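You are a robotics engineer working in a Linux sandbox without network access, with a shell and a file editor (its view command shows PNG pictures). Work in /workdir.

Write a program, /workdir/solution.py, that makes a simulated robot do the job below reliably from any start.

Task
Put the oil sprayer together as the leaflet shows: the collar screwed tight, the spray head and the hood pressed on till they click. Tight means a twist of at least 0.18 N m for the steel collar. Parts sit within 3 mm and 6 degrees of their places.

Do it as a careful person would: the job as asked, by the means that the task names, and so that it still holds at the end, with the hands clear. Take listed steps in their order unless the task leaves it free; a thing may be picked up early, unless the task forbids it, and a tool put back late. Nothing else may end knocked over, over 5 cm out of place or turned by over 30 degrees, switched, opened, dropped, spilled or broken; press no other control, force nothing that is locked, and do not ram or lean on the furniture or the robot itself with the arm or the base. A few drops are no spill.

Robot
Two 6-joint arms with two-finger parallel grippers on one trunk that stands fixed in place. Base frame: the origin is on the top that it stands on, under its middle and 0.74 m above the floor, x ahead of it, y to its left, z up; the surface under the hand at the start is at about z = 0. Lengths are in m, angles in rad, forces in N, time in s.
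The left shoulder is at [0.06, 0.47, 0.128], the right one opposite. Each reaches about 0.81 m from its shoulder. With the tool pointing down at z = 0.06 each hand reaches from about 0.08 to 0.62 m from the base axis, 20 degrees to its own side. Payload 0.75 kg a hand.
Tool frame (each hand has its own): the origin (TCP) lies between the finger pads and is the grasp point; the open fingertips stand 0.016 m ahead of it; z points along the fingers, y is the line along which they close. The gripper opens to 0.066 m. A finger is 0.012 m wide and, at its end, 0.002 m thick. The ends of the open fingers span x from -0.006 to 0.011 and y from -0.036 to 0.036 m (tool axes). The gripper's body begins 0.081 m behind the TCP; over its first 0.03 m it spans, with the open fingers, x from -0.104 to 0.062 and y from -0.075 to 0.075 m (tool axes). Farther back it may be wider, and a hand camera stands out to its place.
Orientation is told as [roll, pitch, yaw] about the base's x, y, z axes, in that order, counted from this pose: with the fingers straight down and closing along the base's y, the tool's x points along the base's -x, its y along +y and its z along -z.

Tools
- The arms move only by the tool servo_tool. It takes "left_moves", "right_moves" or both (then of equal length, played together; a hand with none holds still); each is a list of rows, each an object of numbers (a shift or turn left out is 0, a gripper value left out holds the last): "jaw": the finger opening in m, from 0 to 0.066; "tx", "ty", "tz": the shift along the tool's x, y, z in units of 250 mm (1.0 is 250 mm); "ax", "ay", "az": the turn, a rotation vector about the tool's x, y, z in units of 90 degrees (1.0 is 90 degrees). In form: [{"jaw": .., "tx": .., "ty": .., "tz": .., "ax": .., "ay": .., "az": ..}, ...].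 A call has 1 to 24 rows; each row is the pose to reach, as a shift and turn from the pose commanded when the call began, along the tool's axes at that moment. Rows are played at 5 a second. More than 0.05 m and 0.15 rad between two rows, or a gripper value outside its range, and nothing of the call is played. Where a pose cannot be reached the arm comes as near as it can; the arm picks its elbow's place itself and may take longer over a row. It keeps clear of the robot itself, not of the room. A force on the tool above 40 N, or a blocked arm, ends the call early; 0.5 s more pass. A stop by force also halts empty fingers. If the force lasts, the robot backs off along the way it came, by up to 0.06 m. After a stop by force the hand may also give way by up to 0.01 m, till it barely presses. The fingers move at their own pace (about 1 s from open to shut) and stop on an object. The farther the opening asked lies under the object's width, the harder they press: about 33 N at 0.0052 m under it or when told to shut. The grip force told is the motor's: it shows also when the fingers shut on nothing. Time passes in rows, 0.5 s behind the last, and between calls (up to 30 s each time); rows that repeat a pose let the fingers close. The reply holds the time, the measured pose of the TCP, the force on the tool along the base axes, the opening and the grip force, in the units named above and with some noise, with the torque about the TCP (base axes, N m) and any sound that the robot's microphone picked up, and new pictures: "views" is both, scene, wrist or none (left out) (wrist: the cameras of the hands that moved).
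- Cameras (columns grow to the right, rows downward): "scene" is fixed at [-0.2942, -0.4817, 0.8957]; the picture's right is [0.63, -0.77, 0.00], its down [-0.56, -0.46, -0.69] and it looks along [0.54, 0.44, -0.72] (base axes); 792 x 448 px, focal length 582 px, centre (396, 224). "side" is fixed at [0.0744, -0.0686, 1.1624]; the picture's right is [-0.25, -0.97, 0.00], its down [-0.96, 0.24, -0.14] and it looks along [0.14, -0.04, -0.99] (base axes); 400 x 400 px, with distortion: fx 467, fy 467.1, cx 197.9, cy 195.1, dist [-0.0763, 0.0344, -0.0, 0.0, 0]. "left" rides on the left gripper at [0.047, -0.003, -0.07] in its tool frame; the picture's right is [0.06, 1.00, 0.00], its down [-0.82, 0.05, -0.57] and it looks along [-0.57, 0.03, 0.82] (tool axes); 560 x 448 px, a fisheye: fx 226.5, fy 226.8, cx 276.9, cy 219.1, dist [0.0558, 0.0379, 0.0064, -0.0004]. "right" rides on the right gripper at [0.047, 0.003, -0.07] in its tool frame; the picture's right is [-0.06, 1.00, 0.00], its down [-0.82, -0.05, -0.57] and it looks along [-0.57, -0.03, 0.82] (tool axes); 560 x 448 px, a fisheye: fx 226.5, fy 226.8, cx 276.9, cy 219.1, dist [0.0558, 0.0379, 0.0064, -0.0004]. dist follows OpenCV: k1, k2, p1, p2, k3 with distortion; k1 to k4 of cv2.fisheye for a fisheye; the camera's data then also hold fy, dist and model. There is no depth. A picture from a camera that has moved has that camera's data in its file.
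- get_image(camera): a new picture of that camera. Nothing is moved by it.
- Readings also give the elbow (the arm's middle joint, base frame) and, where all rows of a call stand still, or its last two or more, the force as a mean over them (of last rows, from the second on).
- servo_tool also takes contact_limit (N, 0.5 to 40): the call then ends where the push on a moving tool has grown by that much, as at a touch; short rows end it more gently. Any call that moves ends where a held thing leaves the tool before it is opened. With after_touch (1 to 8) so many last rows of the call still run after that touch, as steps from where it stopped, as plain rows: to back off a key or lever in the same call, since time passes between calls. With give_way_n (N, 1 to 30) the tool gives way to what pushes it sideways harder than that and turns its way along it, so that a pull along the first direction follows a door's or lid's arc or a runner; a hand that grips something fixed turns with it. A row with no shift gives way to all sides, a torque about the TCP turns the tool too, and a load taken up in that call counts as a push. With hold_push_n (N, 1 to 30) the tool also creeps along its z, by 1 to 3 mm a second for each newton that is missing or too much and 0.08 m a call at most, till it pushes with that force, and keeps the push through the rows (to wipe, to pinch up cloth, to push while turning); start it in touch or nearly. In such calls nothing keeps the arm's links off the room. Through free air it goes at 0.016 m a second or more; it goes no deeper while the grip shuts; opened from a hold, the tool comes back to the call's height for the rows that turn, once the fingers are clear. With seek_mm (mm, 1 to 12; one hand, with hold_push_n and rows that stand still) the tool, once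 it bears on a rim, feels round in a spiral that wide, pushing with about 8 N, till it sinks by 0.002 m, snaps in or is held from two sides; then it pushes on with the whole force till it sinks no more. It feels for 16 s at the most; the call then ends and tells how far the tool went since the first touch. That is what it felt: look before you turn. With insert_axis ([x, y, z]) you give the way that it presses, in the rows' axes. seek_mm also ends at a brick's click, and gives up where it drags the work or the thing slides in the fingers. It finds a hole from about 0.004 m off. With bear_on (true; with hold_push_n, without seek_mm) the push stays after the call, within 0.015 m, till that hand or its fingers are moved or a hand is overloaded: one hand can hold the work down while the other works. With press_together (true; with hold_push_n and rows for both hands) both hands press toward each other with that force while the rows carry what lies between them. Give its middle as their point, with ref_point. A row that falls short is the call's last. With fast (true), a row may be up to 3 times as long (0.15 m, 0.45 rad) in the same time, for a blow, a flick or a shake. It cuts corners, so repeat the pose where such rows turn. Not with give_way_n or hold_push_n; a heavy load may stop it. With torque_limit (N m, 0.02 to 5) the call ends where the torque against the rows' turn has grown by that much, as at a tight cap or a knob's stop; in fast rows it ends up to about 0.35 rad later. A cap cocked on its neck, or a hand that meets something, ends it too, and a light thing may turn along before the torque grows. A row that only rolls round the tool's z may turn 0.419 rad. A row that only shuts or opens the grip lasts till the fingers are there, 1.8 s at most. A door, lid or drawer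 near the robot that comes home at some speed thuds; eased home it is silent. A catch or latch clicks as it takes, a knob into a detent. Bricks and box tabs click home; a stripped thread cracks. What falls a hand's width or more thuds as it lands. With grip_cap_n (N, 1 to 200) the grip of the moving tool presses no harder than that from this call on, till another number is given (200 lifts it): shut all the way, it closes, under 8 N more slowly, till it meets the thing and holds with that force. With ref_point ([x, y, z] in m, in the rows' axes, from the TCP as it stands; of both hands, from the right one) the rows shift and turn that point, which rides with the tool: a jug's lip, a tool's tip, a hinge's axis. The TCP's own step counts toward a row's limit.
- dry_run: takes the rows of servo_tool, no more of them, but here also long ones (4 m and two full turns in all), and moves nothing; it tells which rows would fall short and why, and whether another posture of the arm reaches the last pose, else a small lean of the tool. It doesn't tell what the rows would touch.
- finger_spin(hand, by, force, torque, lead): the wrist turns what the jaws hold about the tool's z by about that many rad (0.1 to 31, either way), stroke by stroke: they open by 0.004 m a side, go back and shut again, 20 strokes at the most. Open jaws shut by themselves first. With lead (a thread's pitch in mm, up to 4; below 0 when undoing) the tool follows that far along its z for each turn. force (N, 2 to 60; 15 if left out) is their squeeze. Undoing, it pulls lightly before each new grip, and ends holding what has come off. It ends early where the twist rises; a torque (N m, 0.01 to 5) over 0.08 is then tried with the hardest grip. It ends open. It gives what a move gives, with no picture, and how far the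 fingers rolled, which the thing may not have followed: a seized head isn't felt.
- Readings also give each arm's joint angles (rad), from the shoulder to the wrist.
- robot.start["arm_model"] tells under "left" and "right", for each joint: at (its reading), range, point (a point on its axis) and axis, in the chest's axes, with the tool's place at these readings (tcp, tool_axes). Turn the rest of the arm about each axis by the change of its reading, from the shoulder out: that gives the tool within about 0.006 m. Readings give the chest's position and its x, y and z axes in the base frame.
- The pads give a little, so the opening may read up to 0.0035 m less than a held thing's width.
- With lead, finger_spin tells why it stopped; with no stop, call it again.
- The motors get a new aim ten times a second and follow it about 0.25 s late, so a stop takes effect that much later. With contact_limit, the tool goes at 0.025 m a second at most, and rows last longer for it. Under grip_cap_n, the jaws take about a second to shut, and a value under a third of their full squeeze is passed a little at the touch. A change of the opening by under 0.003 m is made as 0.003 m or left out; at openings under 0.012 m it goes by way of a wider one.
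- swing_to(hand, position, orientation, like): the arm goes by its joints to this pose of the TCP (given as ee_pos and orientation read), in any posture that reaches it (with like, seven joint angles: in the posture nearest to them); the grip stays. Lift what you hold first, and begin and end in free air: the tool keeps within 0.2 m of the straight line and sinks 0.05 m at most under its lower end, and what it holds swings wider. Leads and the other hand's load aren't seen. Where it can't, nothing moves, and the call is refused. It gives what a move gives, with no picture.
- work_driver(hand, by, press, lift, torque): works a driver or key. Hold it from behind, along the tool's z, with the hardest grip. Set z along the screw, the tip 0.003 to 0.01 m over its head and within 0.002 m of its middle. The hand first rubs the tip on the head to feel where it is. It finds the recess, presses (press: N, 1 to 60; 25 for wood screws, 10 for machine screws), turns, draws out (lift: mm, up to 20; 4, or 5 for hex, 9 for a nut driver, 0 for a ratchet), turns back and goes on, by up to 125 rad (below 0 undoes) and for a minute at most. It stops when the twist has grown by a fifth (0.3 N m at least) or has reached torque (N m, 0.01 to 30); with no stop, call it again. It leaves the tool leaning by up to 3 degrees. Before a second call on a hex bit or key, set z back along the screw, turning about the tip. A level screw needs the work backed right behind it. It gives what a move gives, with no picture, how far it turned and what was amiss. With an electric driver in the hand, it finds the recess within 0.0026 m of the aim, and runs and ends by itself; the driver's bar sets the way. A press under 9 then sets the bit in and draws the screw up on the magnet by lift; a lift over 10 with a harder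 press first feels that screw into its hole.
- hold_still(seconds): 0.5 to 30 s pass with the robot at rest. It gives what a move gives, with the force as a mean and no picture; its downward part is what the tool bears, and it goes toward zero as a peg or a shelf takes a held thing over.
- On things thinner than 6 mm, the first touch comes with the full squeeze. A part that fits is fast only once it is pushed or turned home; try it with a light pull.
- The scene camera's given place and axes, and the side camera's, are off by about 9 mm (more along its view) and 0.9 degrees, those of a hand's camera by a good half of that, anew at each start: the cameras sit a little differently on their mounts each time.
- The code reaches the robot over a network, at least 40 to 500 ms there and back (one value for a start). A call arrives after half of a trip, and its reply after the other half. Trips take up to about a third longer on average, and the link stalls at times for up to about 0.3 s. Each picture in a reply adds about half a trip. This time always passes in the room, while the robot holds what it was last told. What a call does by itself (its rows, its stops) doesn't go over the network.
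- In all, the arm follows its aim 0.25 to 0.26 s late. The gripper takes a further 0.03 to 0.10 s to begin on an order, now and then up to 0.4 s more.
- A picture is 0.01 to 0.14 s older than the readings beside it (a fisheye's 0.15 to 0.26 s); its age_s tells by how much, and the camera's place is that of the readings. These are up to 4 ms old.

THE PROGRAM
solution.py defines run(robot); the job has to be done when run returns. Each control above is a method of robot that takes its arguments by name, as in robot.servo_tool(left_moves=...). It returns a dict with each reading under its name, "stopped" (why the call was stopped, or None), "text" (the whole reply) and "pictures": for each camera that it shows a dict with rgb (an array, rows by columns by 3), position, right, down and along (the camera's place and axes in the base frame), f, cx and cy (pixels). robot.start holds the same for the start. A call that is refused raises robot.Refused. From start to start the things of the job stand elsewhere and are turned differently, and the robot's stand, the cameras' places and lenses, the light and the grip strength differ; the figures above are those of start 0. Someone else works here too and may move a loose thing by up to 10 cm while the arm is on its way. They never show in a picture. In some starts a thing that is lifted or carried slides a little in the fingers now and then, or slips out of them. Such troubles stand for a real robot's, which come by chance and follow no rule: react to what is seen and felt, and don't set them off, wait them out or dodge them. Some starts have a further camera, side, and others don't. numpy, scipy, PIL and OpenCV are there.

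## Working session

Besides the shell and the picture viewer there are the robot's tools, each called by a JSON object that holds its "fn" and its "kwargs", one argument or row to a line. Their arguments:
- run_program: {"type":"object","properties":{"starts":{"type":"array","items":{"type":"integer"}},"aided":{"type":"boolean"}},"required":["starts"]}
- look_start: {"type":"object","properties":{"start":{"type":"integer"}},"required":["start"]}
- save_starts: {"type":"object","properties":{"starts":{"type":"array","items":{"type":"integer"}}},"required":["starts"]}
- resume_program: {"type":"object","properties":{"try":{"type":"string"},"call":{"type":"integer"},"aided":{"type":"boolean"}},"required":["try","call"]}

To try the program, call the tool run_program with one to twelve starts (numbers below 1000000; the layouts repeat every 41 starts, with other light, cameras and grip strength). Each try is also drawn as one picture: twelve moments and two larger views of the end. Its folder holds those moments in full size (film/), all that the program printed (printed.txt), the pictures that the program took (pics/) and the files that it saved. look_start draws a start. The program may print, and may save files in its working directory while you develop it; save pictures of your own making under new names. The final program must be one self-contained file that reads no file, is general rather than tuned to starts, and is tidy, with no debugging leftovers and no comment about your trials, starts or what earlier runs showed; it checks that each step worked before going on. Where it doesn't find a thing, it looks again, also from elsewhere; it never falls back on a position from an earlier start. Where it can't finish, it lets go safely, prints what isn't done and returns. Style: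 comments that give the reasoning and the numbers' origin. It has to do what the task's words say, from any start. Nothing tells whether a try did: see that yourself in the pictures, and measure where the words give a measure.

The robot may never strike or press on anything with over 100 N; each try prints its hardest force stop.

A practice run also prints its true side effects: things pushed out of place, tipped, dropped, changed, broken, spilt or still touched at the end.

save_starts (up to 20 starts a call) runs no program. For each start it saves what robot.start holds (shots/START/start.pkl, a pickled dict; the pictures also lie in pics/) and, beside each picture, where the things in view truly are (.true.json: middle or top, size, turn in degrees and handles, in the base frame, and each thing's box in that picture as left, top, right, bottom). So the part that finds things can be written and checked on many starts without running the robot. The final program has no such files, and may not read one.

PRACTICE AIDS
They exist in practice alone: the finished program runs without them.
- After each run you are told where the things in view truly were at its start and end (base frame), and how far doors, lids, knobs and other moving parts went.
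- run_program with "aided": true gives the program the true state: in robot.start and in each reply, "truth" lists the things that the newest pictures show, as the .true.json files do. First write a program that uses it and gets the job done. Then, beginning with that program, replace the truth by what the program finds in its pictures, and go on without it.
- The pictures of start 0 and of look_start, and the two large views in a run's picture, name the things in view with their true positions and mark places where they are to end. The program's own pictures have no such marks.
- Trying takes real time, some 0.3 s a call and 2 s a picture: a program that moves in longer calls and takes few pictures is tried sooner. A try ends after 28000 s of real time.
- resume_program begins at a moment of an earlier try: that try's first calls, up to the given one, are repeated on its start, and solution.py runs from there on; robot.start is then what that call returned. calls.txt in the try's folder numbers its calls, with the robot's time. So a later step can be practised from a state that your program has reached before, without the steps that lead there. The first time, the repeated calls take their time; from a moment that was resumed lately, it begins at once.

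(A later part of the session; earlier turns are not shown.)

```bash
cd /workdir && cat src/50_bench* src/60_plan*
```

```text
# ---------------------------------------------------------------- what stands where

# Poses from which a hand looks over the table: x, y to its own side, z, yaw toward the
# other side, lean, and a tip sideways. They move every joint, as the calibration needs.
SURVEY = [(0.22, 0.30, 0.24, 0.0, 0.0, 0.0), (0.24, 0.18, 0.20, -0.6, 0.5, 0.3), (0.26, 0.20, 0.20, 0.0, 0.5, 0.4),
          (0.27, 0.03, 0.21, 0.1, -0.1, -0.1), (0.27, 0.10, 0.20, 0.7, 0.4, 0.0), (0.24, 0.30, 0.21, 0.9, -0.5, 0.0),
          (0.26, 0.10, 0.20, 1.6, 0.5, 0.0), (0.20, 0.04, 0.24, 2.1, 0.0, 0.0), (0.28, -0.02, 0.20, 2.7, 0.5, 0.0),
          (0.29, 0.23, 0.20, 3.2, 0.5, -0.3)]
EASY = np.array([0, 0, 0, 0, 1.5, 0])      # picks the posture with the wrist bent down
# The ways in which each part is looked for, with a weight that favours the usual one.
# An upside-down head or hood has the outline of a standing one.
WAYS = {BOTTLE: {STANDING: 1.0, LYING: 1.0}, FILTER: {STANDING: 1.0, LYING: 0.8}, PUMP: {LYING: 1.0, STANDING: 1.0},
        COLLAR: {STANDING: 1.0, INVERTED: 0.7, LYING: 0.7}, HEAD: {STANDING: 1.0, LYING: 0.8},
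        HOOD: {STANDING: 1.0, LYING: 0.8}}
# The least merit at which a search counts as having found a part: about half of what the
# part itself gives. The plainest parts come first, so that they are not taken for the others.
FOUND = {HOOD: 0.15, HEAD: 0.2, FILTER: 0.16, BOTTLE: 0.015, PUMP: 0.07, COLLAR: 0.07}
LEAFLET_SLOPE = 0.58      # it leans back by 30 degrees


def survey_angles(arm, shift):
    """The readings for the survey's poses, each moved by `shift`."""
    angles = [arm.solve(np.array([x, y * arm.side, z]) + shift, attitude(-arm.side * yaw, lean) @ rx(arm.side * tip), EASY)
              for x, y, z, yaw, lean, tip in SURVEY]
    return [q for q in angles if q is not None]


def darkness(thing, inner, outer, views):
    """How much darker a thing's top is at one radius than at another, as a logarithm, in
    each view that looks into it."""
    angle = np.linspace(0, 2 * np.pi, 12, endpoint=False)
    ring = np.c_[np.cos(angle), np.sin(angle), 0 * angle] @ thing.axes.T
    centre, steps = thing.at(thing.shape.length), []
    for view in views:
        pixels = view.project(centre + np.array([inner, outer])[:, None, None] * ring)
        if unit(view.centre - centre) @ thing.axis > 0.35 and sample(view.free, pixels).min() > 0:
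            steps.append(np.diff(np.log(np.median(sample(view.rgb, pixels).mean(-1), 1) + 10))[0])
    return np.array(steps)


def open_on_top(cap, views):
    """The votes of the views for a cap's opening at the end that is taken for its top."""
    bore = cap.shape.rings[-1, 1]
    return np.sum(darkness(cap, 0.4 * bore, (bore + cap.shape.radius) / 2, views) - 0.2)


class Bench:
    """The things on the table, as last seen."""

    def __init__(self, rig):
        self.rig, self.things, self.leaflet = rig, {}, None

    def find_furniture(self, views, points):
        """Finds board and leaflet, and levels the frame by the board."""
        board = Chart(views).peaks([Placed(BOARD, np.zeros(3), rz(yaw)) for yaw in np.arange(-0.3, 0.31, 0.02)])[0]
        board = fit(board, views, freedom(np.diag([0.004, 0.004, 0.003]), np.diag([0.01, 0.01, 0.015])), board.origin)
        if board.quality < 0.3:
            raise Trouble("the board was not found")
        self.rig.level = turn(cross(board.axis, UP))
        self.rig.lift = board.origin * [1, 1, 0] - self.rig.level @ board.origin
        self.things[BOARD] = board.carried(self.rig.lift, self.rig.level)
        for view in views:
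            view.locate()
        # The leaflet's print gives hundreds of matched points on one sloping plane.
        x, y, z = (points @ self.rig.level.T + self.rig.lift).T
        above = (z > 0.03) & (z < 0.26) & (x > 0.3) & (np.abs(y) < 0.4)
        planes = [(np.sum(np.abs(feet - foot) < 0.005), foot, slant) for slant in np.linspace(-0.2, 0.2, 11)
                  for feet in [(x - LEAFLET_SLOPE * z - slant * y)[above]] for foot in np.arange(0.25, 0.7, 0.003)]
        self.leaflet = max(planes)[1:]

    def find_block(self, chart):
        block = chart.peaks([Placed(BLOCK, BOARD_TOP * UP, rz(yaw)) for yaw in np.arange(0, 2 * np.pi, 0.1)])[0]
        return fit(block, nearest_views(chart.views, block.middle),
                   freedom(np.diag([0.004, 0.004, 0.001]), [0.06 * UP]), block.origin)

    def floor(self, spots):
        """The height of the table or the board under these spots."""
        spots = np.asarray(spots)[..., :2]
        board = self.things[BOARD]
        return BOARD_TOP * (np.abs((spots - board.origin[:2]) @ board.axes[:2, :2]) < BOARD.half).all(-1)

    def room(self, balls, without=(), ground=True):
        """The gap between each ball (x, y, z, radius) and the nearest thing."""
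        points = balls[:, :3]
        x, y, z = points.T
        foot, slant = self.leaflet
        # The mast stands at the origin and leans back from 0.2 m up.
        gaps = [(foot + slant * y + LEAFLET_SLOPE * z - x) / np.hypot(1, LEAFLET_SLOPE),
                np.hypot(x + 0.3 * np.maximum(z - 0.2, 0), y) - 0.055]
        gaps += [thing.distance(points) for shape, thing in self.things.items() if shape not in (BOARD, *without)]
        if ground:
            gaps += [z, self.things[BOARD].distance(points)]
        return np.min(gaps, 0) - balls[:, 3]

    def screens(self, part):
        """The other things that may hide a part."""
        return [thing for shape, thing in self.things.items() if shape not in (BOARD, BOTTLE, part)]

    def refit(self, thing, views, doubt=0.003):
        """Fits a part that rests on something."""
        turns = [30 * doubt * UP, 0.03 * thing.axes[:, 1]] if way_of(thing) == LYING else []
        thing = fit(thing, nearest_views(views, thing.middle), freedom(np.diag([doubt, doubt, 0.001]), turns),
                    thing.middle, self.screens(thing.shape.part))
        # A cap looks alike from both ends but for its opening.
        if thing.shape in CAPS and open_on_top(thing, views) > open_on_top(thing.flipped(), views):
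            return thing.flipped()
        return thing

    def search(self, shapes, chart, least):
        """Notes the best match for a part in any of these shapes, and in any way in which it
        can rest, if it has this merit at least."""
        part, found = shapes[0].part, [(0.0, None)]
        cells = np.c_[on_grid(0.03), np.full(GRID.size // 2, 0.008)]      # no part is thinner about its middle
        foot, slant = self.leaflet
        reachable = np.all([norm(GRID - arm.shoulder[:2]) > 0.15 for arm in self.rig.arms]
                           + [GRID[..., 0] > 0, GRID[..., 0] < foot + slant * GRID[..., 1] - 0.005], 0)
        for way, prior in WAYS[part].items():
            # The board's edges pass for a lying glass, so that is the last resort.
            if part is BOTTLE and max(merit for merit, _ in found) > FOUND[BOTTLE]:
                break
            # The block has holes for the two long parts to stand in.
            without = (part, BLOCK) if way == STANDING and part in INNER else (part,)
            allowed = reachable & (self.room(cells, without, ground=False) > 0).reshape(reachable.shape)
            yaws = np.arange(0, 2 * np.pi, min(0.015 / part.length, 0.4)) if way == LYING else [0.0]
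            for shape, level in product(shapes, (0.0, BOARD_TOP)):
                for guess in chart.peaks([resting(shape, way, level * UP, yaw) for yaw in yaws],
                                         allowed & (self.floor(GRID) == level), 4 if way == LYING else 2):
                    thing = self.refit(guess, chart.views)
                    found.append((prior * thing.quality * guess.quality, thing))
        merit, thing = max(found, key=lambda pair: pair[0])
        say('search',part.name,'merit %.3f'%merit,thing and (way_of(thing),thing.middle,round(float(thing.quality),2),getattr(thing.shape,'seats',{}).values())) #dev
        if merit > least:
            self.things[part] = thing

# ---------------------------------------------------------------- planning

PAD = np.array([0.0025, 0.0, 0.010])      # where the pads touch: on their middle line, 6 mm from the tips
HOVER = 0.05      # a hand comes down on a part, and takes it up, over this height
LOW = 0.02        # the bottle is carried lower, as it is of glass

# Balls (x, y, z, radius) that cover the hand behind the fingers with 5 mm to spare: the
# jaws' rail, their motor, the camera, the box opposite it, the wrist.
HAND_BODY = np.array([(x, y, -0.086, 0.019) for x in (-0.008, 0.008) for y in np.linspace(-0.063, 0.063, 7)]
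                     + [(-0.013, 0, -0.114, 0.036), (0.05, 0, -0.082, 0.019), (0.032, 0, -0.1, 0.024),
                        (-0.088, 0, -0.117, 0.039), (-0.055, 0, -0.12, 0.026), (0, 0, -0.16, 0.048), (0, 0, -0.2, 0.05)])
_SECTIONS = np.array([[(x, y, z) for x in (x0, (x0 + x1) / 2, x1) for y in ys] for z, x0, x1, ys in FINGER])
FINGER_POINTS = np.concatenate([np.linspace(a, b, 2, endpoint=False) for a, b in zip(_SECTIONS, _SECTIONS[1:])]).reshape(-1, 3)
FINGER_BALLS = np.array([(0.003, 0.002, 0.009, 0.009), (0.002, 0.006, -0.005, 0.013), (0, 0.012, -0.025, 0.021),
                         (0.002, 0.015, -0.05, 0.028)])
NO_BALLS = np.zeros((0, 4))


class Grip:
    """A way to hold a part: at this height and width (mm), the fingers' direction this many
    degrees from its axis at least and at most. `drop`: how far above its seat it is let
    go (mm), so that the fingers stay over the bottle's rim."""

    def __init__(self, height, width, least, most, drop=0):
        self.height, self.width, self.drop = height / 1000, width / 1000, drop / 1000
        self.angles = [np.radians(a) for a in range(-180, 180, 10) if least <= abs(a) <= most]

    def held(self, shape, angle):
        axes = ry(np.pi + angle)
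        return Placed(shape, PAD - self.height * axes[:, 2], axes)


GRIPS = {BOTTLE: [Grip(103.5, 34, 0, 90), Grip(73, 52, 0, 90)],                      # neck, body
         FILTER: [Grip(87, 33, 0, 30, drop=15), Grip(68, 25, 50, 100, drop=37)],      # flange, tube
         PUMP: [Grip(99, 16, 0, 80, drop=1), Grip(72, 16.5, 70, 100, drop=28)],       # hub, body
         COLLAR: [Grip(13.5, 44, 0, 180)], HEAD: [Grip(12.5, 20, 0, 180)], HOOD: [Grip(20, 38, 0, 180)]}

# A pose with the readings from which the hand comes to it; a way to carry a part from one
# stance to another; and who turns the collar while who holds the bottle.
Stance = namedtuple("Stance", "cost place axes above", defaults=(np.inf, None, None, None))
Carry = namedtuple("Carry", "cost arm grip opening held take put", defaults=(np.inf,) + (None,) * 6)
Screwing = namedtuple("Screwing", "cost arm turn hold")
STROKE = 2.4      # rad; short enough for the turning hand's box to stay away from the holding hand
COLLAR_GRIP = GRIPS[COLLAR][0].height      # high on its 20.5 mm band, which keeps the two hands apart


def cheapest(choices):
    return min(choices, key=lambda choice: choice[0])


def skin(thing):
    """Points all over a part, as balls without radius."""
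    part = thing.shape.part
    rings = np.r_[part.profile, (part.walls[:, :2] + part.walls[:, 2:]) / 2]
    angle = np.linspace(0, 2 * np.pi, 8, endpoint=False)[:, None]
    points = np.dstack(np.broadcast_arrays(rings[:, 1] * np.cos(angle), rings[:, 1] * np.sin(angle), rings[:, 0]))
    points = thing.origin + points.reshape(-1, 3) @ thing.axes.T
    return np.c_[points, 0 * points[:, 0]]


def arm_balls(arm, q, gap, coarse=False):
    """Balls that cover forearm, hand and fingers at these readings. `coarse` takes a
    few large ones for the fingers, which is close enough between the two arms."""
    place, axes = arm.pose(q)
    finger = (FINGER_BALLS if coarse else np.c_[FINGER_POINTS, 0 * FINGER_POINTS[:, 0]]) + [0, gap / 2, 0, 0]
    balls = np.r_[HAND_BODY, finger, finger * [1, -1, 1, 1]]
    balls[:, :3] = place + balls[:, :3] @ axes.T
    elbow, wrist = arm.chain(q)[:2]
    return np.r_[balls, np.c_[np.linspace(elbow, wrist, 6), np.full(6, 0.045)]]


def apart(balls, others):
    """The least gap between two sets of balls."""
    return (cdist(balls[:, :3], others[:, :3]) - others[:, 3] - balls[:, 3:]).min(initial=1.0)


def tool_poses(thing, held):
    """The tool's poses, all round a part's axis, at which it holds the part like this."""
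    for spin in np.linspace(0, 2 * np.pi, 24, endpoint=False):
        axes = thing.axes @ rz(spin) @ held.axes.T
        yield thing.origin - axes @ held.origin, axes


def strain(arm, q):
    """How awkward a posture is: nearly stretched, the wrist nearly straight or much
    twisted, or a joint near its end."""
    spare = np.minimum(q - arm.limit[:, 0], arm.limit[:, 1] - q)
    return (3 * max(0.9 - q[2], 0) + 6 * max(0.35 - abs(q[4]), 0) + 0.2 * abs(q[3]) + 0.05 * abs(q[5])
            + 3 * np.maximum(0.3 - spare, 0).sum())


def parked(arm):
    """Readings with the arm folded above its own side of the table."""
    return np.array([-0.35 * arm.side, -0.55, 1.95, 0.0, 1.74, 0.0])


DETOURS = [(0.06, 0.0), (0.12, 0.0), (0.19, 0.0), (0.0, 0.07), (0.06, 0.11)]


def drawn_back(arm, q, rise, back):
    """Readings with the tool higher and back along its fingers, and as much nearer to the
    shoulder as the reach demands."""
    place, axes = arm.pose(q)
    inward = unit((arm.shoulder - place) * [1, 1, 0])
    for pull in np.arange(0, 0.2, 0.02):
        moved = arm.solve(place + rise * UP - back * axes[:, 2] + pull * inward, axes, q)
        if moved is not None and moved[2] > min(q[2], 0.8) - 0.05:
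            return moved
    return q


class Planner(Bench):
    """Chooses poses and routes. A choice has a cost; about 1 is a slight drawback."""

    def stance(self, arm, poses, gap, rise=HOVER, back=0.0, without=(), others=NO_BALLS):
        """The best of these poses to come to from `rise` higher and `back` behind it.
        `without`: parts that do not count as in the way; `others`: balls that do."""
        best = Stance()
        for place, axes in poses:
            away = rise * UP - back * axes[:, 2]
            top = arm.solve(place + away, axes, EASY, 0.1)
            low = None if top is None else arm.solve(place, axes, top, 0.1)
            if low is None or np.abs(top - low).max() > 0.3 + 6 * norm(away):
                continue
            cost = max(strain(arm, top), strain(arm, low)) + 3 * abs(axes[2, 1])
            if cost < best.cost:
                balls = arm_balls(arm, low, gap)
                swept = np.concatenate([balls + np.r_[shift, 0] for shift in np.linspace(0 * away, away, 3)])
                room = min(self.room(swept, without, ground=False).min(), apart(arm_balls(arm, low, gap, True), others))
                # The fingertips have to come close to what a part rests on, so that gap counts less.
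                ground = min(self.things[BOARD].distance(balls[:, :3]) - balls[:, 3]).clip(max=min(balls[:, 2] - balls[:, 3]))
                cost += 0.02 / room + 0.005 / ground if min(room, ground) > 0.0015 else np.inf
                best = cheapest([best, Stance(cost, place, axes, top)])
        return best

    def route(self, arm, goal):
        """The shortest route that leaves room, by way of poses above or behind both ends, or
        of the parking pose; None if there is none."""
        other = self.rig.other(arm)
        others = arm_balls(other, other.q, other.gap, True)
        stops = [arm.q, goal, parked(arm)] + [drawn_back(arm, q, rise, back) for q in (arm.q, goal) for rise, back in DETOURS]

        def room(q):
            balls = arm_balls(arm, q, arm.gap)
            if arm.load:
                balls = np.r_[balls, skin(arm.load.carried(*arm.pose(q)))]
            return min(self.room(balls).min(), apart(arm_balls(arm, q, arm.gap, True), others))

        least = min(room(arm.q) - 0.003, room(goal) - 0.003, 0.003)

        @cache
        def leg(a, b):
            path = arm.joint_path(stops[b], stops[a]) if np.abs(stops[b] - stops[a]).max() > 1e-3 else []
            gaps = np.array([room(q) for q in path])
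            return 0.1 * len(path) + np.sum(np.where(gaps > least, (np.maximum(0.025 - gaps, 0) / 0.015) ** 3, np.inf)), path

        count, best = len(DETOURS), (np.inf, None)
        routes = [(0, first, *middle, last, 1) for first in (0, *range(3, 3 + count)) for middle in ((), (2,))
                  for last in (1, *range(3 + count, 3 + 2 * count))]
        for route in routes:
            cost, path = 0.0, []
            for a, b in zip(route, route[1:]):
                if a != b and cost < best[0]:
                    # A row's rest at each corner keeps the arm from cutting it.
                    cost, path = cost + leg(a, b)[0] + 0.3, path + leg(a, b)[1] + [stops[b]]
            best = cheapest([best, (cost, path)])
            if best[0] < 0.11 * len(path):
                break
        return best[1]

    def carry(self, thing, goal, mounting=False, cramped=False):
        """The best arm and grip to take a part from where it rests to `goal`. If it is too
        cramped there for any, the jaws open less and the hand may tip to a side."""
        part, best = thing.shape.part, Carry()
        # Once the collar is on, it covers the bottle's neck.
        grips = GRIPS[part][1:] if part is BOTTLE and COLLAR in thing.shape.seats else GRIPS[part]
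        for arm, (grip, angle) in product(self.rig.arms, [(grip, angle) for grip in grips for angle in grip.angles]):
            # A cap is pressed on from above: a leaning wrist would have to bear the push.
            if mounting and part in CAPS and abs(angle) > 0.55:
                continue
            held, drop = grip.held(thing.shape, angle), grip.drop * mounting
            opening, tip = min(grip.width + (0.008 if cramped else 0.018), OPEN), 0.75 if cramped else 0.3
            ends = [(thing, HOVER, [part]), (goal, LOW if part is BOTTLE else HOVER, [part])]
            if mounting:
                ends[1] = goal.moved(drop * UP), ENTRY[part] + 0.012 - REST[part] - drop, [part, BOTTLE]
            cost, stances = 50 * drop + 4 * cramped, []
            for at, rise, without in ends:
                # Those poses count whose fingers point at most level, and the steeper the better.
                poses = [pose for pose in tool_poses(at, held) if pose[1][2, 2] < 0.1 and abs(pose[1][2, 1]) < tip]
                if poses and cost < best.cost:
                    stances.append(self.stance(arm, poses, opening, rise, without=without))
                    cost += stances[-1].cost + 2 * (1 + max(pose[1][2, 2] for pose in poses))
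            if len(stances) == 2 and cost < best.cost:
                best = Carry(cost, arm, grip, opening, held, *stances)
        return best if best.arm or cramped else self.carry(thing, goal, mounting, True)

    def mounting(self, thing):
        """The best way to take a part straight onto the bottle."""
        goal = self.things[BOTTLE].origin + REST[thing.shape] * UP
        return self.carry(thing, Placed(thing.shape, goal, np.eye(3)), True)

    def detour(self, part):
        """The best way to set a part down so that it is easier to mount, and what that costs
        in all. A hand turns a part by a quarter at most, so one that is upside down is laid
        on its side first, and stood up in a second go."""
        thing, choices = self.things[part], []
        ways = {INVERTED: [LYING], STANDING: [STANDING], LYING: [LYING] if part is PUMP else [STANDING]}[way_of(thing)]
        for spot, way in product(self.free_spots(part, 3), ways):
            for yaw in np.arange(0, 2 * np.pi, np.pi / 4) if way == LYING else [0.0]:
                goal = resting(part, way, spot, yaw)
                carry = self.carry(thing, goal)
                if carry.arm:
                    on = self.carry(goal, resting(part, STANDING, spot)) if way_of(thing) == INVERTED else self.mounting(goal)
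                    choices.append((carry.cost + min(on.cost, 20), carry))
        return cheapest(choices + [(np.inf, Carry())])

    def free_spots(self, part, count):
        """Spots on the board, 4 cm or more apart, that both hands reach with ease and that
        leave room round the standing bottle, or round any other part even if it lies; the
        best come first."""
        size = part.radius if part is BOTTLE else max(part.length / 2, part.radius)
        spots = np.array([(x, y, BOARD_TOP) for x in np.arange(0.14, 0.34, 0.01) for y in np.arange(-0.2, 0.201, 0.01)])
        low, high = (self.room(np.c_[spots + up * UP, 0 * spots[:, 0]], [part], ground=False) - size for up in (0.015, 0.09))
        far = np.max([norm((spots - arm.shoulder)[:, :2]) for arm in self.rig.arms], 0)
        cost = (0.03 / np.maximum(low, 1e-4) + 0.05 / np.maximum(high, 1e-4) + 30 * np.maximum(0.2 - spots[:, 0], 0)
                + (50 if part is BOTTLE else 5) * np.maximum(far - 0.51, 0))
        cost[self.things[BOARD].distance(spots - UP) > -size - 0.01] = np.inf
        for _ in range(count):
            spot = spots[cost.argmin()]
            cost[norm(spots - spot) < 0.04] = np.inf
            yield spot

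    def over_bottle(self, arm, height):
        """The stance in which a hand grips from straight above what is at this height on the bottle."""
        place = self.things[BOTTLE].origin + (height + PAD[2]) * UP
        return self.stance(arm, [(place, attitude(yaw)) for yaw in np.arange(0, 2 * np.pi, 0.2)], OPEN, without=[BOTTLE])

    def screwing(self):
        """The best stances for the hand that turns the collar and for the one that holds the
        bottle. That one lies nearly level, its camera just over the board and its box just
        under the other hand."""
        foot, choices = self.things[BOTTLE].origin, []
        poses = [(foot + height * UP - 0.004 * attitude(yaw, lean)[:, 2], attitude(yaw, lean))
                 for yaw in np.arange(0, 2 * np.pi, 0.2) for lean, height in ((-1.4, 0.061), (-1.47, 0.068), (-1.52, 0.072))]
        for arm in self.rig.arms:
            turning = self.over_bottle(arm, REST[COLLAR] + COLLAR_GRIP)
            if turning.cost < np.inf:
                low = arm.solve(turning.place - (REST[COLLAR] - HOME[COLLAR]) * UP, turning.axes, turning.above)
                swept = np.concatenate([arm_balls(arm, low + roll * np.eye(6)[5], 0.056, True)
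                                        for roll in np.linspace(-STROKE / 2, STROKE / 2, 7)])
                room = self.room(swept, [BOTTLE]).min()
                # The hands come close here, so their balls count without the 5 mm to spare.
                hold = self.stance(self.rig.other(arm), poses, OPEN, 0.0, 0.06, [BOTTLE], swept - [0, 0, 0, 0.01])
                choices.append(Screwing(turning.cost + hold.cost + (0.02 / room if room > 0 else np.inf), arm, turning, hold))
        return cheapest(choices + [Screwing(np.inf, None, None, None)])

    def outlook(self, foot, steps):
        """What these steps of the job would cost with the bottle standing there."""
        real, self.things = self.things, dict(self.things)
        seats, cost = dict(real[BOTTLE].shape.seats), 0.0
        for part in steps:
            self.things[BOTTLE] = Placed(Stack(seats), foot, np.eye(3))
            if part in self.things:
                cost += min(self.mounting(self.things[part]).cost, 8)      # 8: about what a detour costs
                del self.things[part]
            if part is COLLAR:
                cost += self.screwing().cost
            seats[part] = HOME[part]
        self.things = real
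        return cost

    def lookouts(self, arm, point, others=NO_BALLS):
        """Two postures in which a hand's camera is level with a point and sees it from
        directions well apart, the nearer one first. `others`: balls to keep clear of."""
        found = []
        for yaw, lean, far in product(np.arange(0, 2 * np.pi, 0.2), (-0.9, -1.2, -1.5), (0.135, 0.165)):
            axes = attitude(yaw, lean)
            place = point - far * rz(yaw)[:, 0] + 0.01 * UP - axes @ arm.mount[0]
            stance = self.stance(arm, [(place, axes)], OPEN, 0, others=others)
            if stance.cost < np.inf:
                found.append((stance.cost + 30 * far, yaw, stance.above))
        if not found:
            raise Trouble("there is no place to watch from")
        first, second = min(product(found, repeat=2),
                            key=lambda two: two[0][0] + two[1][0] + 1.5 / (np.sin(two[0][1] - two[1][1]) ** 2 + 0.05))
        say('lookouts',round(first[1],1),round(second[1],1),'cost %.1f %.1f'%(first[0],second[0])) #dev
        return sorted((first[2], second[2]), key=lambda q: norm(q - arm.q))
```

```bash
cd /workdir && cat src/70_hands*
```

```text
# ---------------------------------------------------------------- handling

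# The least quality of a close look's fit that counts as seeing a thing. An empty place gives
# up to 0.05. A part gives 0.13 or more; so does the bottle from above, but from the side the
# room shows through its glass.
SEEN, GLIMPSED = 0.09, 0.07


class Hands(Planner):
    """The moves that the job is made of."""

    def travel(self, arm, goal):
        """Where a route straightens the wrist, the arm may stop short; it goes on from there."""
        for _ in range(3):
            if np.abs(goal - arm.q).max() < 0.02:
                return
            path = self.route(arm, goal)
            if path is not None:
                with suppress(FellShort):
                    return arm.follow(path)
        raise Trouble(f"there is no free way for the {arm.name} arm")

    def park(self, arm):
        self.travel(arm, parked(arm))

    def withdraw(self, arm):
        """Goes straight back to where the hand came from."""
        if arm.way_out:
            arm.line(*arm.way_out, 0.012)
            arm.way_out = None

    def release(self, arm):
        arm.open()
        arm.load = None
        self.withdraw(arm)

    def come_down(self, arm, stance, part, height, offset):
        """Comes down on a part, looking again on the way, until the point `offset` of the
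        tool is on the part's axis at this height."""
        self.travel(arm, stance.above)
        thing, axes, views = self.things[part], stance.axes, []
        for rise, doubt in ((0.015, 0.004), (0.0, 0.0015)):
            views.append(arm.look())
            seen = self.refit(thing, views, doubt)
            note('down',part,seen,thing) #dev
            if seen.quality < SEEN or way_of(seen) != way_of(thing):
                raise Trouble(f"the {part.name} is not where it was")
            if way_of(thing) == LYING:
                axes = turn(cross(thing.axis, seen.axis)) @ axes
            thing = self.things[part] = seen
            place = thing.at(height) - axes @ offset
            arm.way_out = place + HOVER * UP, axes
            arm.line(place + rise * UP, axes, 0.012)
        arm.settle(place, axes)

    def take(self, carry):
        """Picks a part up."""
        arm, grip, part = carry.arm, carry.grip, carry.held.shape.part
        self.park(self.rig.other(arm))
        arm.open(carry.opening)
        self.come_down(arm, carry.take, part, grip.height, PAD)
        arm.shut()
        st(arm,'gripped') #dev
        if not arm.holds(grip.width):
            raise Trouble(f"the {part.name} is not between the fingers")
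        arm.load = carry.held
        self.carried = carry._replace(take=Stance(0, *arm.pose(), carry.take.above))
        del self.things[part]
        if part is BOTTLE:
            arm.way_out = arm.way_out[0] - (HOVER - LOW) * UP, arm.way_out[1]
        self.withdraw(arm)

    def still_holds(self, arm):
        if not arm.holds(self.carried.grip.width):
            raise Trouble(f"the {self.carried.held.shape.name} has slipped")

    def set_down(self, arm, stance):
        """Sets down what the hand holds; a millimetre too deep, so that it surely stands."""
        self.travel(arm, stance.above)
        self.still_holds(arm)
        arm.way_out = stance.place + HOVER * UP, stance.axes
        arm.line(stance.place + 0.01 * UP, stance.axes, 0.012)
        arm.line(stance.place - 0.001 * UP, stance.axes, 0.004)
        thing = arm.load.carried(stance.place, stance.axes)
        self.release(arm)
        # A round part may have turned in the fingers, so its spin is set anew.
        spot = np.r_[thing.middle[:2], self.floor(thing.middle)]
        self.things[thing.shape.part] = resting(thing.shape, way_of(thing), spot, yaw_of(thing))

    def put_back(self, arm):
        """Sets the held part down the way up that it was, on a free spot if there is one. It
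        may have swung in the fingers, so the hand's old pose is only the last resort."""
        was = self.carried.held.carried(self.carried.take.place, self.carried.take.axes)
        goals = [resting(was.shape, way_of(was), spot, yaw_of(was)) for spot in self.free_spots(was.shape.part, 3)]
        stances = [self.stance(arm, tool_poses(goal, arm.load), arm.opening) for goal in goals]
        self.withdraw(arm)
        self.park(self.rig.other(arm))
        self.set_down(arm, cheapest(stances + [self.carried.take._replace(cost=20)]))

    def move(self, carry):
        """Takes a part to another place on the board."""
        part = carry.held.shape.part
        say('move',part.name,'cost %.1f'%carry.cost,carry.arm.name,carry.grip.height,carry.held.axis,'to',carry.put.place) #dev
        self.take(carry)
        self.set_down(carry.arm, carry.put)
        seen = self.refit(self.things[part], [carry.arm.look()])
        note('set',part,seen,self.things[part]) #dev
        if seen.quality < SEEN:
            raise Trouble(f"the {part.name} did not stay where it was set down")
        self.things[part] = seen.moved((self.things[part].middle - seen.middle) * UP)

    def sight(self, watcher, others=(), rise=0.0):
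        """A view of the bottle from the side, the level direction across it, and how well the
        bottle shows, `rise` above its place. The camera's own place is uncertain by some mm,
        so it is set by where the bottle shows. To a leaning hand it shows 1.5 mm high, give or
        take as much; with more freedom the fit would take a thread for the rim."""
        view, bottle = watcher.look(), self.things[BOTTLE].moved(rise * UP)
        across = cross(unit((bottle.origin - view.centre) * [1, 1, 0]), UP)
        seen = fit(bottle.moved(0.0015 * UP), [view], freedom([0.0025 * across, 0.0012 * UP]), bottle.at(BOTTLE.length), others)
        note('sight',BOTTLE,seen,bottle,[view],others) #dev
        view.centre = view.centre + bottle.origin - seen.origin
        return view, across, seen.quality

    def watch(self, arm, lookouts, doubt):
        """Finds the part that an arm holds over the bottle, in the other hand's views from one
        or two lookouts, and returns the views. One view tells nothing about the distance."""
        watcher, sights = self.rig.other(arm), []
        for q in lookouts:
            self.travel(watcher, q)
            place, axes = arm.pose()
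            fingers = Placed(Fingers(arm.gap), place, axes)
            sights.append(self.sight(watcher, [fingers]))
        self.still_holds(arm)
        views, (across, *_), qualities = zip(*sights)
        both = len(views) == 2
        if both and np.mean(qualities) < GLIMPSED:
            raise Trouble("the bottle is not where it was")
        shifts = [doubt * across, doubt * cross(across, UP)][:len(views)] + [doubt * UP]
        # A part can slide between the pads and swing about the line between them. A long one
        # is held by a narrow rim or hub, so it can lean toward a pad as well.
        turns, leans = [12 * doubt * axes[:, 0], 12 * doubt * axes[:, 1]], (0, 0.12, -0.12)
        held, pad = arm.load.carried(place, axes), place + axes @ PAD
        if held.shape.length < 0.05:
            # The fingers cover much of a short part, but their own edges are plain. They tell
            # by how much the two arms disagree; and the part is midway between them.
            miss = place - fit(fingers, views, freedom(shifts), pad, [held]).origin
            say('fingers',np.round(miss*1000,1)) #dev
            self.things[BOTTLE] = self.things[BOTTLE].moved(miss)
            for view in views:
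                view.centre = view.centre + miss
            shifts, turns[0], leans = doubt * (axes * [0.5, 0.12, 0.7]).T, turns[0] / 4, (0,)
        # A wide swing is believed only if it fits better by more than fits scatter.
        swings = product(leans, (0, 0.12, -0.12, 0.25, -0.25), [0]) if both else [(0, 0, 0)]
        fits = [fit(held.swung(axes @ swing, pad), views, freedom(shifts, turns), pad, [fingers, self.things[BOTTLE]])
                for swing in swings]
        seen = max(fits, key=lambda seen: seen.quality + 0.04 * (seen is fits[0]))
        note('watch%d'%len(views),held.shape,seen,held,views,[fingers,self.things[BOTTLE]]) #dev
        if both and seen.quality < SEEN:
            raise Trouble(f"the {held.shape.name} is not seen between the fingers")
        arm.load = seen.gripped(place, axes)
        return views

    def aimed(self, arm, height):
        """The pose in which the held part is upright on the bottle's axis, its foot at this height."""
        axes = arm.pose()[1]
        axes = turn(cross(axes @ arm.load.axis, UP)) @ axes
        return self.things[BOTTLE].origin + height * UP - axes @ arm.load.origin, axes

    def foot(self, arm):
        """The height of the held part's foot over the bottle's."""
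        return self.things[BOTTLE].local(arm.load.carried(*arm.pose()).origin)[2]

    def off_axis(self, arm):
        return norm(self.things[BOTTLE].local(arm.load.carried(*arm.pose()).origin)[:2])

    def bring(self, carry):
        """Takes the held part over the bottle. Returns the lookouts for the other hand."""
        arm, part, bottle = carry.arm, carry.held.shape, self.things[BOTTLE]
        self.travel(arm, carry.put.above)
        # From the side, the room's edges can pass for the bare glass; from above they cannot.
        if part is FILTER and carry.put.axes[2, 2] < -0.8:
            seen = fit(bottle, [arm.look()], freedom(0.003 * np.eye(3)[:2]), bottle.middle, [arm.load.carried(*arm.pose())])
            note('over',BOTTLE,seen,bottle) #dev
            if seen.quality < GLIMPSED:
                raise Trouble("the bottle is not where it was")
        path = arm.line_path(carry.put.place, carry.put.axes, 0.02)
        others = np.concatenate([arm_balls(arm, q, OPEN, True) for q in [arm.q] + path])
        # For the collar the bottle's neck has to be in the picture too.
        return self.lookouts(self.rig.other(arm), bottle.at(ENTRY[part] - 0.02 * (part is COLLAR)), others)

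    def sink(self, arm, height):
        """Lowers the held part to this height, and tells whether it got there. The arm is soft,
        so a part that catches stays high; stages of 16 mm keep its push under 20 N."""
        stop = np.inf
        while stop > height and self.foot(arm) > height + 0.002:
            stop = max(self.foot(arm) - 0.016, height)
            arm.line(*self.aimed(arm, stop), 0.0035)
            say('lower %.3f'%stop,np.round(self.things[BOTTLE].local(arm.load.carried(*arm.pose()).origin)*1000,1),arm.force) #dev
            if self.foot(arm) > stop + 0.005:
                return False
        return True

    def poise(self, arm, edge):
        """Holds a part 4 mm over an edge, and tells whether it got there. What counts is its
        foot, or the point of it that is level with the bottle's rim."""
        there = self.sink(arm, edge + 0.005)
        if there:
            arm.settle(*self.aimed(arm, edge + 0.004), arm.load.at(max(BOTTLE.length - edge, 0)))
            say('poised',np.round(self.things[BOTTLE].local(arm.load.carried(*arm.pose()).origin)*1000,1)) #dev
        return there

    def line_up(self, arm, lookouts):
        """Holds a part just over its entry. Tells whether it is seen within 2 mm of the
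        bottle's axis; if it is farther off, the two looks disagree."""
        part = arm.load.shape
        lookouts = sorted(lookouts, key=lambda q: norm(q - self.rig.other(arm).q))
        views, bottle, aside = self.watch(arm, lookouts, 0.003), self.things[BOTTLE], np.zeros(3)
        if part is COLLAR:
            # The views were set by the pump, which can sit 3.5 mm off the neck's axis. The collar
            # has 1 mm of play round the neck and 2 mm round the pump, so the neck counts double.
            neck = fit(Placed(NECK, bottle.origin, bottle.axes), views, freedom(0.0012 * np.eye(3)[:2]), bottle.at(NECK.length), [bottle])
            aside = 2 / 3 * (neck.origin - bottle.origin)
            say('neck q %.2f'%neck.quality,np.round(aside*1500,1)) #dev
        arm.way_out = self.aimed(arm, ENTRY[part] + 0.012)
        self.poise(arm, ENTRY[part])
        self.watch(arm, lookouts[1:], 0.001)
        say('off %.1f'%(self.off_axis(arm)*1000)) #dev
        if self.off_axis(arm) > 0.002:
            return False
        self.things[BOTTLE] = self.things[BOTTLE].moved(aside)
        return True

    def lower(self, arm, height):
        """Lowers the held part past each of its edges, and tells whether it got down to this height."""
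        return (all(self.poise(arm, edge) and self.sink(arm, max(edge - 0.008, height)) for edge in EDGES[arm.load.shape])
                and self.sink(arm, height))

    def snap_on(self, arm):
        """Presses the held cap home, harder each time up to the 30 N that a push fit may
        need; the way that it has yet to go adds up to 8 N. Tells whether it clicked."""
        part = arm.load.shape
        for force in (12, 19, 26):
            arm.press(*self.aimed(arm, HOME[part]), force)
            say('press',force,self.rig.clicked,np.round(self.things[BOTTLE].local(arm.load.carried(*arm.pose()).origin)*1000,1),arm.force) #dev
            # One that is still above its last edge sits on that, and more force would cock it.
            if self.rig.clicked or self.foot(arm) > EDGES[part][-1] - 0.001:
                break
        return self.rig.clicked

    def insert(self, arm, height, lookouts):
        """Brings the held part down to this height on the bottle, and a cap on till it clicks.
        One that catches is lifted and lined up anew."""
        part, watcher = arm.load.shape, self.rig.other(arm)
        for _ in range(4):
            if self.line_up(arm, lookouts) and self.lower(arm, height) and (part not in CAPS or self.snap_on(arm)):
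                return self.still_holds(arm)
            low = arm.pose()
            arm.line(*arm.way_out, 0.006)
            # If the bottle has come up with it, it was in after all: thread or snap ring hold it.
            if self.sight(watcher)[2] < GLIMPSED < self.sight(watcher, rise=(arm.pose()[0] - low[0])[2])[2]:
                return arm.line(*low, 0.003)
        raise Trouble(f"the {part.name} does not go in")
```

```bash
cd /workdir && cat src/80_job*; cat dev/fault.py; cat build.py; cat dev/main.py dev/rec.py
```

```text
# ---------------------------------------------------------------- the job

PITCH, THREAD = 0.003, 4 * np.pi      # the collar sinks 6 mm in two turns
# The wrist reads about a quarter more than it gives, and 0.04 N m of friction on top. So
# this reading is some 0.3 N m at the collar: well over 0.18, and half of what the pads can give.
TIGHT = 0.45
TRIES = 12


class Job(Hands):
    def __init__(self, rig):
        super().__init__(rig)
        self.seats = {}          # the parts on the bottle, with the heights of their feet
        self.turned = 0.0        # how far the collar has been screwed on
        self.carried = None      # the latest Carry, with the stance in which the part was taken
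        self.views = []          # those for the calibration
        self.chart = None        # that of the first survey that showed all parts

    @property
    def todo(self):
        """The parts that are not home yet, in the leaflet's order."""
        return [part for part in PARTS[1:] if self.seats.get(part) != HOME[part]]

    # -- looking round

    def survey(self, number):
        """Looks over the table with both hands and finds what is on it. Each further survey
        is taken from other places, and from higher, as the sprayer has grown."""
        shift = np.array([0.02 * np.cos(2.4 * number), 0.04 * np.sin(2.4 * number), 0.03]) * (number > 0)
        views = []
        for arm in self.rig.arms:
            arm.open(OPEN)
            arm.follow(arm.joint_path(parked(arm)))
        for arm in self.rig.arms:
            for q in survey_angles(arm, shift):
                arm.follow(arm.joint_path(q))
                views.append(arm.look())
            arm.follow(arm.joint_path(parked(arm)))
        if BOARD not in self.things:
            self.views += views
            self.find_furniture(self.views, calibrate(self.rig.arms, self.views))
        self.find_things(views)

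    def find_things(self, views):
        """The part that was last in work may be on the table, or on the bottle: home, resting,
        or caught on its last edge. The bottle is looked for in each of these shapes."""
        self.things = {BOARD: self.things[BOARD], BLOCK: self.find_block(Chart(views))}
        chart = Chart(views, self.chart)
        part = next(iter(self.todo), None) if self.carried else None
        self.seats.pop(part, None)
        heights = sorted({HOME[part], REST[part], EDGES[part][-1]}) if part else []
        stacks = [Stack(self.seats)] + [Stack({**self.seats, part: height}) for height in heights]
        for shape, least in FOUND.items():
            if shape not in self.seats:
                self.search(stacks if shape is BOTTLE else [shape], chart, least)
        if part and BOTTLE in self.things:
            seen = self.things[BOTTLE]
            self.things[BOTTLE] = Placed(stacks[0], seen.origin, seen.axes)
            on_it = self.mouth_votes(part, views) > 0 if part in INNER else part in seen.shape.seats
            if on_it and part not in self.things:
                self.note_on_bottle(part, seen.shape.seats.get(part, REST[part]), views)
            elif part not in self.things:
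                # A part that has fallen over shows less well, and all others are ruled out by now.
                self.search([part], chart, 0.3 * FOUND[part])
        for shape in PARTS:
            if shape not in (*self.things, *self.seats):
                raise Trouble(f"the {shape.name} was not found")
        if not self.chart:
            self.chart = chart
            chart.bare = np.all([self.things[shape].distance(on_grid(self.things[shape].middle[2])) > 0.015
                                 for shape in PARTS], 0).reshape(GRID.shape[:2])

    def mouth_votes(self, part, views):
        """The votes of the views for the filter tube or the pump being the last thing put into
        the bottle. The tube's bore is a fifth as bright as what lies round the bottle's
        mouth, while the empty mouth and the pump are about as bright as that."""
        bottle = Placed(BOTTLE, self.things[BOTTLE].origin, self.things[BOTTLE].axes)
        say('mouth',part.name,np.round(darkness(bottle, 0.004, 0.022, views),2)) #dev
        return np.sum(darkness(bottle, 0.004, 0.022, views) - 0.7) * (1 if part is FILTER else -1)

    def note_on_bottle(self, part, height, views):
        """A part that is caught counts as loose, and so does a cap that has not clicked: it will
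        be taken off and put on anew. The collar is home only once it has been felt to be tight."""
        if self.rig.clicked if part in CAPS else height <= REST[part]:
            self.set_seat(part, height + 0.0005 if part is COLLAR else HOME[part])
        else:
            bottle = self.things[BOTTLE]
            guess = Placed(part, bottle.at(height), bottle.axes)
            self.things[part] = fit(guess, nearest_views(views, guess.middle),
                                    freedom(0.003 * np.eye(3), 0.08 * np.eye(3)[:2]), guess.middle)
        say('on bottle',part.name,height,part in self.things) #dev

    def set_seat(self, part, height):
        self.seats[part], self.rig.clicked = height, False
        foot = self.things[BOTTLE].origin
        self.things[BOTTLE] = resting(Stack(self.seats), STANDING, np.r_[foot[:2], self.floor(foot)])

    # -- the steps

    def place_bottle(self):
        """Moves the bottle to where both hands can work on it, unless it is well placed."""
        bottle = self.things[BOTTLE]
        reach = max(norm((bottle.origin - arm.shoulder)[:2]) for arm in self.rig.arms)
        choices = [(self.outlook(bottle.origin, self.todo), None)] if way_of(bottle) == STANDING and reach < 0.57 else []
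        for spot in self.free_spots(BOTTLE, 4):
            carry = self.carry(bottle, resting(bottle.shape, STANDING, spot))
            choices.append((self.outlook(spot, self.todo) + carry.cost + 3 * bool(self.seats), carry))
        say('bottle',[(round(c,1),k and k.put and k.put.place[:2]) for c,k in choices]) #dev
        cost, carry = cheapest(choices)
        if cost == np.inf:
            raise Trouble("there is no place to work on the bottle")
        if carry:
            self.move(carry)

    def mount(self, part):
        """Takes a part from the table and puts it on the bottle."""
        carry = self.mounting(self.things[part])
        for _ in range(3):
            cost, first = self.detour(part) if carry.cost > 6 else (np.inf, None)
            if cost < carry.cost:
                self.move(first)
                carry = self.mounting(self.things[part])
        if carry.cost == np.inf:
            raise Trouble(f"the {part.name} cannot be taken where it is")
        arm = carry.arm
        say('mount',part.name,'cost %.1f'%carry.cost,arm.name,carry.grip.height,carry.held.axis) #dev
        self.take(carry)
        self.rig.clicked = False
        self.insert(arm, REST[part] + carry.grip.drop, self.bring(carry))
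        self.set_seat(part, HOME[part] if part in CAPS else REST[part])
        self.release(arm)
        if self.sight(self.rig.other(arm))[2] < GLIMPSED:
            raise Trouble(f"the bottle is not seen with the {part.name} on it")
        if part in INNER and self.mouth_votes(part, [arm.look()]) < 0:
            del self.seats[part]
            raise Trouble(f"the {part.name} is not seen in the bottle")

    def screw(self):
        """Screws the collar tight while the other hand holds the bottle."""
        cost, arm, turning, hold = self.screwing()
        if cost == np.inf:
            raise Trouble("there is no room to hold the bottle")
        holder = self.rig.other(arm)
        say('screw cost %.1f'%cost,arm.name,hold.place,hold.axes[:,2]) #dev
        self.park(arm)
        for hand in (holder, arm):
            hand.open(OPEN)
        self.travel(holder, hold.above)
        holder.way_out = holder.pose()
        holder.line(hold.place, hold.axes, 0.012)
        holder.shut()
        st(holder,'holds') #dev
        if not holder.holds(2 * BOTTLE.radius):
            raise Trouble("the bottle is not between the fingers")
        # The collar's axis has to be the wrist's, or it would be swung round.
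        self.come_down(arm, turning, BOTTLE, self.seats[COLLAR] + COLLAR_GRIP, PAD * UP)
        self.tighten(arm, arm.q[5])
        self.set_seat(COLLAR, HOME[COLLAR])
        self.release(arm)
        self.park(arm)
        self.release(holder)

    def stroke(self, arm, start, by):
        """Takes a new grip at the roll `start` and turns the collar, until the twist rises.
        With 16 N the pads slip at 0.35 N m, which spares the thread when the stop comes late."""
        back = np.linspace(0, start - arm.q[5], 8)[1:]
        arm.servo([row(jaw=0.056)] * 2 + [row(swing=roll * UP, jaw=0.056) for roll in back])
        arm.shut(16)
        if not arm.holds(2 * COLLAR.radius):
            raise Trouble("the collar is not between the fingers")
        # The first stroke bears down a little, so that the thread takes.
        sink = PITCH * by / (2 * np.pi) + 0.0015 * (self.turned < STROKE / 2)
        start = arm.q[5]
        reply = arm.servo([row(share * sink * UP, share * by * UP) for share in np.linspace(0, 1, 25)[1:]],
                          torque_limit=0.12 if by > 0 else 0.5)
        self.turned += arm.q[5] - start
        self.set_seat(COLLAR, REST[COLLAR] - PITCH * np.clip(self.turned, 0, THREAD - 0.5) / (2 * np.pi))
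        say('stroke turned %.2f'%self.turned,'twist',arm.twist,'gap %.1f'%(arm.gap*1000),arm.pose()[0]*1000,bool(reply['stopped'])) #dev
        return bool(reply["stopped"]) or arm.twist > 0.2

    def tighten(self, arm, middle):
        """Turns the collar in strokes about the roll `middle`, until it is tight."""
        enough = TIGHT
        for _ in range(20):
            before = self.turned
            if not self.stroke(arm, middle - STROKE / 2, STROKE):
                continue
            if self.turned > THREAD - 2:
                # With the full grip, each small step adds up to 0.1 N m.
                for _ in range(16):
                    arm.servo([row(swing=0.025 * UP)] * 2, grip_cap_n=200)
                    say('twist',arm.twist) #dev
                    if arm.twist > enough:
                        return
                # The pads have slipped with the full grip, so less will do in the next one.
                enough = 0.8 * TIGHT
            elif self.turned < before + 0.3:
                # It binds before the thread's end even in a new grip, so it is cocked: undo it.
                for _ in range(int(self.turned / STROKE) + 2):
                    self.stroke(arm, middle + STROKE / 2, -STROKE)
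                self.turned = 0.0
        raise Trouble("the collar does not go tight")

    def assemble(self):
        """Does the steps that are left."""
        self.place_bottle()
        for part in self.todo:
            dump(self) #dev
            if part not in self.seats:
                self.mount(part)
                self.turned = 0.0
            dump(self) #dev
            if part is COLLAR:
                self.screw()

    def clear_hands(self):
        """Empties both hands and parks them. A part that has entered its place is let go
        there; any other is put back where it was taken."""
        for arm in sorted(self.rig.arms, key=lambda arm: -arm.pose()[0][2]):
            part = arm.load and arm.holds(self.carried.grip.width) and arm.load.shape.part
            if part and part not in self.seats and not (arm.way_out and self.entered(arm)):
                self.put_back(arm)
            elif arm.way_out or arm.load:
                self.release(arm)
            self.park(arm)

    def entered(self, arm):
        part = arm.load.shape
        return part in ENTRY and self.foot(arm) < ENTRY[part] - 0.006 and self.off_axis(arm) < 0.005


def run(robot):
    job, done = Job(Rig(robot)), False
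    for number in range(TRIES):
        try:
            if number:
                job.clear_hands()
            # The last two tries only serve to let go safely.
            if not done and number < TRIES - 2:
                job.survey(number)
                dump(job) #dev
                job.assemble()
                done = True
                job.clear_hands()
            break
        except Trouble as trouble:
            say('TROUBLE',trouble); dump(job) #dev
            print(f"Trouble: {trouble}.")
    left = ", ".join(part.name for part in job.todo) or "the last check"
    print("The oil sprayer is put together." if done else f"Not done: {left}.")

# practice only: drops parts on purpose, to try the recovery
_take=Job.take; _rng=None; _left=None
def take(self,carry):
    global _rng,_left
    if _rng is None:
        _rng=np.random.default_rng(int(REC.start['pictures']['scene']['rgb'].sum())); _left=[FILTER]+[PARTS[k] for k in _rng.choice([2,3,4,5],2,replace=False)]
    _take(self,carry); part=carry.held.shape.part; arm=carry.arm
    if part in _left:
        _left.remove(part); spot=list(self.free_spots(part,3))[_rng.integers(3)]
        for _ in range(60):
            tilt=_rng.uniform(0.5,1.3); axes=rz(_rng.uniform(0,6.28))@ry(tilt); goal=Placed(part,spot+(0.012+part.radius+part.length/2*np.cos(tilt))*UP-part.length/2*axes[:,2],axes)
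            s=self.stance(arm,tool_poses(goal,arm.load),arm.opening+0.01)
            if s.cost<5: break
        else: return
        self.travel(arm,s.above); arm.way_out=arm.pose(); arm.line(s.place,s.axes,0.012); self.release(arm); say('FAULT dropped',part.name,spot)
        raise Trouble('dropped on purpose')
Job.take=take
"""python3 build.py [run:call] [tail.py ...]: concatenates src/ (and dev tails) into solution.py; no arguments: the final program"""
import glob,sys
t=''.join(open(f).read() for f in sorted(glob.glob('/workdir/src/*.py')))
open('/workdir/dev/prog.py','w').write(t)
args=sys.argv[1:]
if args:
    rp=None
    if ':' in args[0]: a,b=args.pop(0).split(':'); rp=(a,int(b))
    t+=f'\nREPLAY={rp!r}\n'
else: t=''.join(l for l in t.splitlines(True) if not l.rstrip().endswith('#dev'))
for a in args: t+='\n'+open(a).read()
open('/workdir/solution.py','w').write(t.rstrip('\n')+'\n')
compile(t,'s','exec')
run=recorded(run)

import pickle, traceback, sys, time, os, glob
np.set_printoptions(precision=4,suppress=True,linewidth=200)
class Rec:
    def __init__(s,robot):
        s.robot=robot; s.start=robot.start; s.Refused=robot.Refused; s.f=open('out.txt','w'); s.t=time.time(); s.old=[]
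        if REPLAY:
            s.old=pickle.load(open(glob.glob('/workdir/runs/'+REPLAY[0]+'*/log.pkl')[0],'rb'))[:REPLAY[1]+1]; s.start=s.old[0][2]
        s.log=[('start',{},s.start)]
    def __getattr__(s,n):
        def f(**k):
            if len(s.log)<len(s.old):
                n0,k,r=s.old[len(s.log)]
                assert n0==n,('replay differs',len(s.log),n0,n)
            else:
                try: r=getattr(s.robot,n)(**k)
                except s.Refused as e: say('   REFUSED',n,e); raise
            s.log.append((n,k,r))
            extra=''
            more={x:r[x] for x in r if not x.startswith(('stopped','left_','right_','chest','left joints','right joints')) and x not in('stopped','text','time_s','pictures','taken','truth')}
            if r.get('stopped') or extra or more: say('   #%d %s stopped=%s %s %s'%(len(s.log)-1,n,r.get('stopped'),extra,more))
            return r
        return f
    def skip(s,rig):
        s.log=list(s.old); rig.reply=[r for n,k,r in s.log if 'left_ee_pos' in r][-1]
        for a in rig.arms: a.read()
    def save(s): pickle.dump(s.log,open('log.pkl','wb')); say('real time',round(time.time()-s.t))
REC=None
def say(*a): print('[%d]'%(len(REC.log)-1) if REC else '',*a,file=REC.f if REC else sys.stdout,flush=True)
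def recorded(fn):
    def run(robot):
        global REC
        REC=Rec(robot)
        try: fn(REC)
        except Exception: say(traceback.format_exc()); print('EXC',traceback.format_exc()[-300:])
        finally: REC.save()
    return run

SHAPES={p.name:p for p in PARTS+[BOARD,BLOCK]}
def _pl(x): return None if x is None else ({p.name:h for p,h in x.shape.seats.items()} if isinstance(x.shape,Stack) else x.shape.name,x.origin,x.axes,x.quality)
def _unpl(d): return None if d is None else Placed(Stack({SHAPES[n]:h for n,h in d[0].items()}) if isinstance(d[0],dict) else SHAPES[d[0]],*d[1:])
STATES={}
def dump(J):
    r=J.rig; STATES[len(REC.log)-1]=dict(arms=[(a.errors,a.mount,a.way,_pl(a.load)) for a in r.arms],level=r.level,lift=r.lift,leaflet=J.leaflet,things={s.name:_pl(t) for s,t in J.things.items()},extra=dict(seats={p.name:h for p,h in J.seats.items()},turned=J.turned,outs=[a.way_out for a in r.arms]))
    pickle.dump(STATES,open('states.pkl','wb'))
def undump(J,d):
    r=J.rig
    for a,(e,m,w,l) in zip(r.arms,d['arms']): a.errors,a.mount,a.way,a.load=e,m,w,_unpl(l)
    r.level,r.lift,J.leaflet=d['level'],d['lift'],d['leaflet']; J.things={SHAPES[n]:_unpl(t) for n,t in d['things'].items()}
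    e=d['extra']; J.seats={SHAPES[n]:h for n,h in e['seats'].items()}; J.turned=e['turned']
    for a,o in zip(r.arms,e['outs']): a.way_out=o
def restore(J):
    S=pickle.load(open(glob.glob('/workdir/runs/'+REPLAY[0]+'*/states.pkl')[0],'rb')); STATES.update({k:v for k,v in S.items() if k<=REPLAY[1]})
    undump(J,S[max(k for k in S if k<=REPLAY[1])]); REC.skip(J.rig)

NOTES=[]
def note(tag,part,seen,was,views=None,others=()):
    say(tag,part.name,'q %.2f'%seen.quality,np.round((seen.origin-was.origin)*1000,1),'tilt %.1f'%np.degrees(norm(cross(seen.axis,was.axis))))
    NOTES.append((len(REC.log)-1,tag,part.name,_pl(seen),_pl(was),[(o.shape.gap,o.origin,o.axes) if isinstance(o.shape,Fingers) else _pl(o) for o in others],len(views or [])))
    pickle.dump(NOTES,open('notes.pkl','wb'))
def st(arm,tag=''):
    p,R=arm.pose(); say(tag,arm.name,'p',np.round(p*1000,1),'gap',round(arm.gap*1000,1))
```

```bash
cd /workdir && grep -h "mouth" runs/028_start*/out.txt | cut -c1-150; python3 build.py dev/rec.py dev/fault.py dev/main.py
```

```text
[99] mouth filter tube [0.89]
[137] mouth pump []
[98] mouth filter tube [1.39]
[141] mouth pump []
[96] mouth filter tube [1.56]
[133] mouth pump [-0.22]
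[88] mouth filter tube [1.65]
[123] mouth pump []
```

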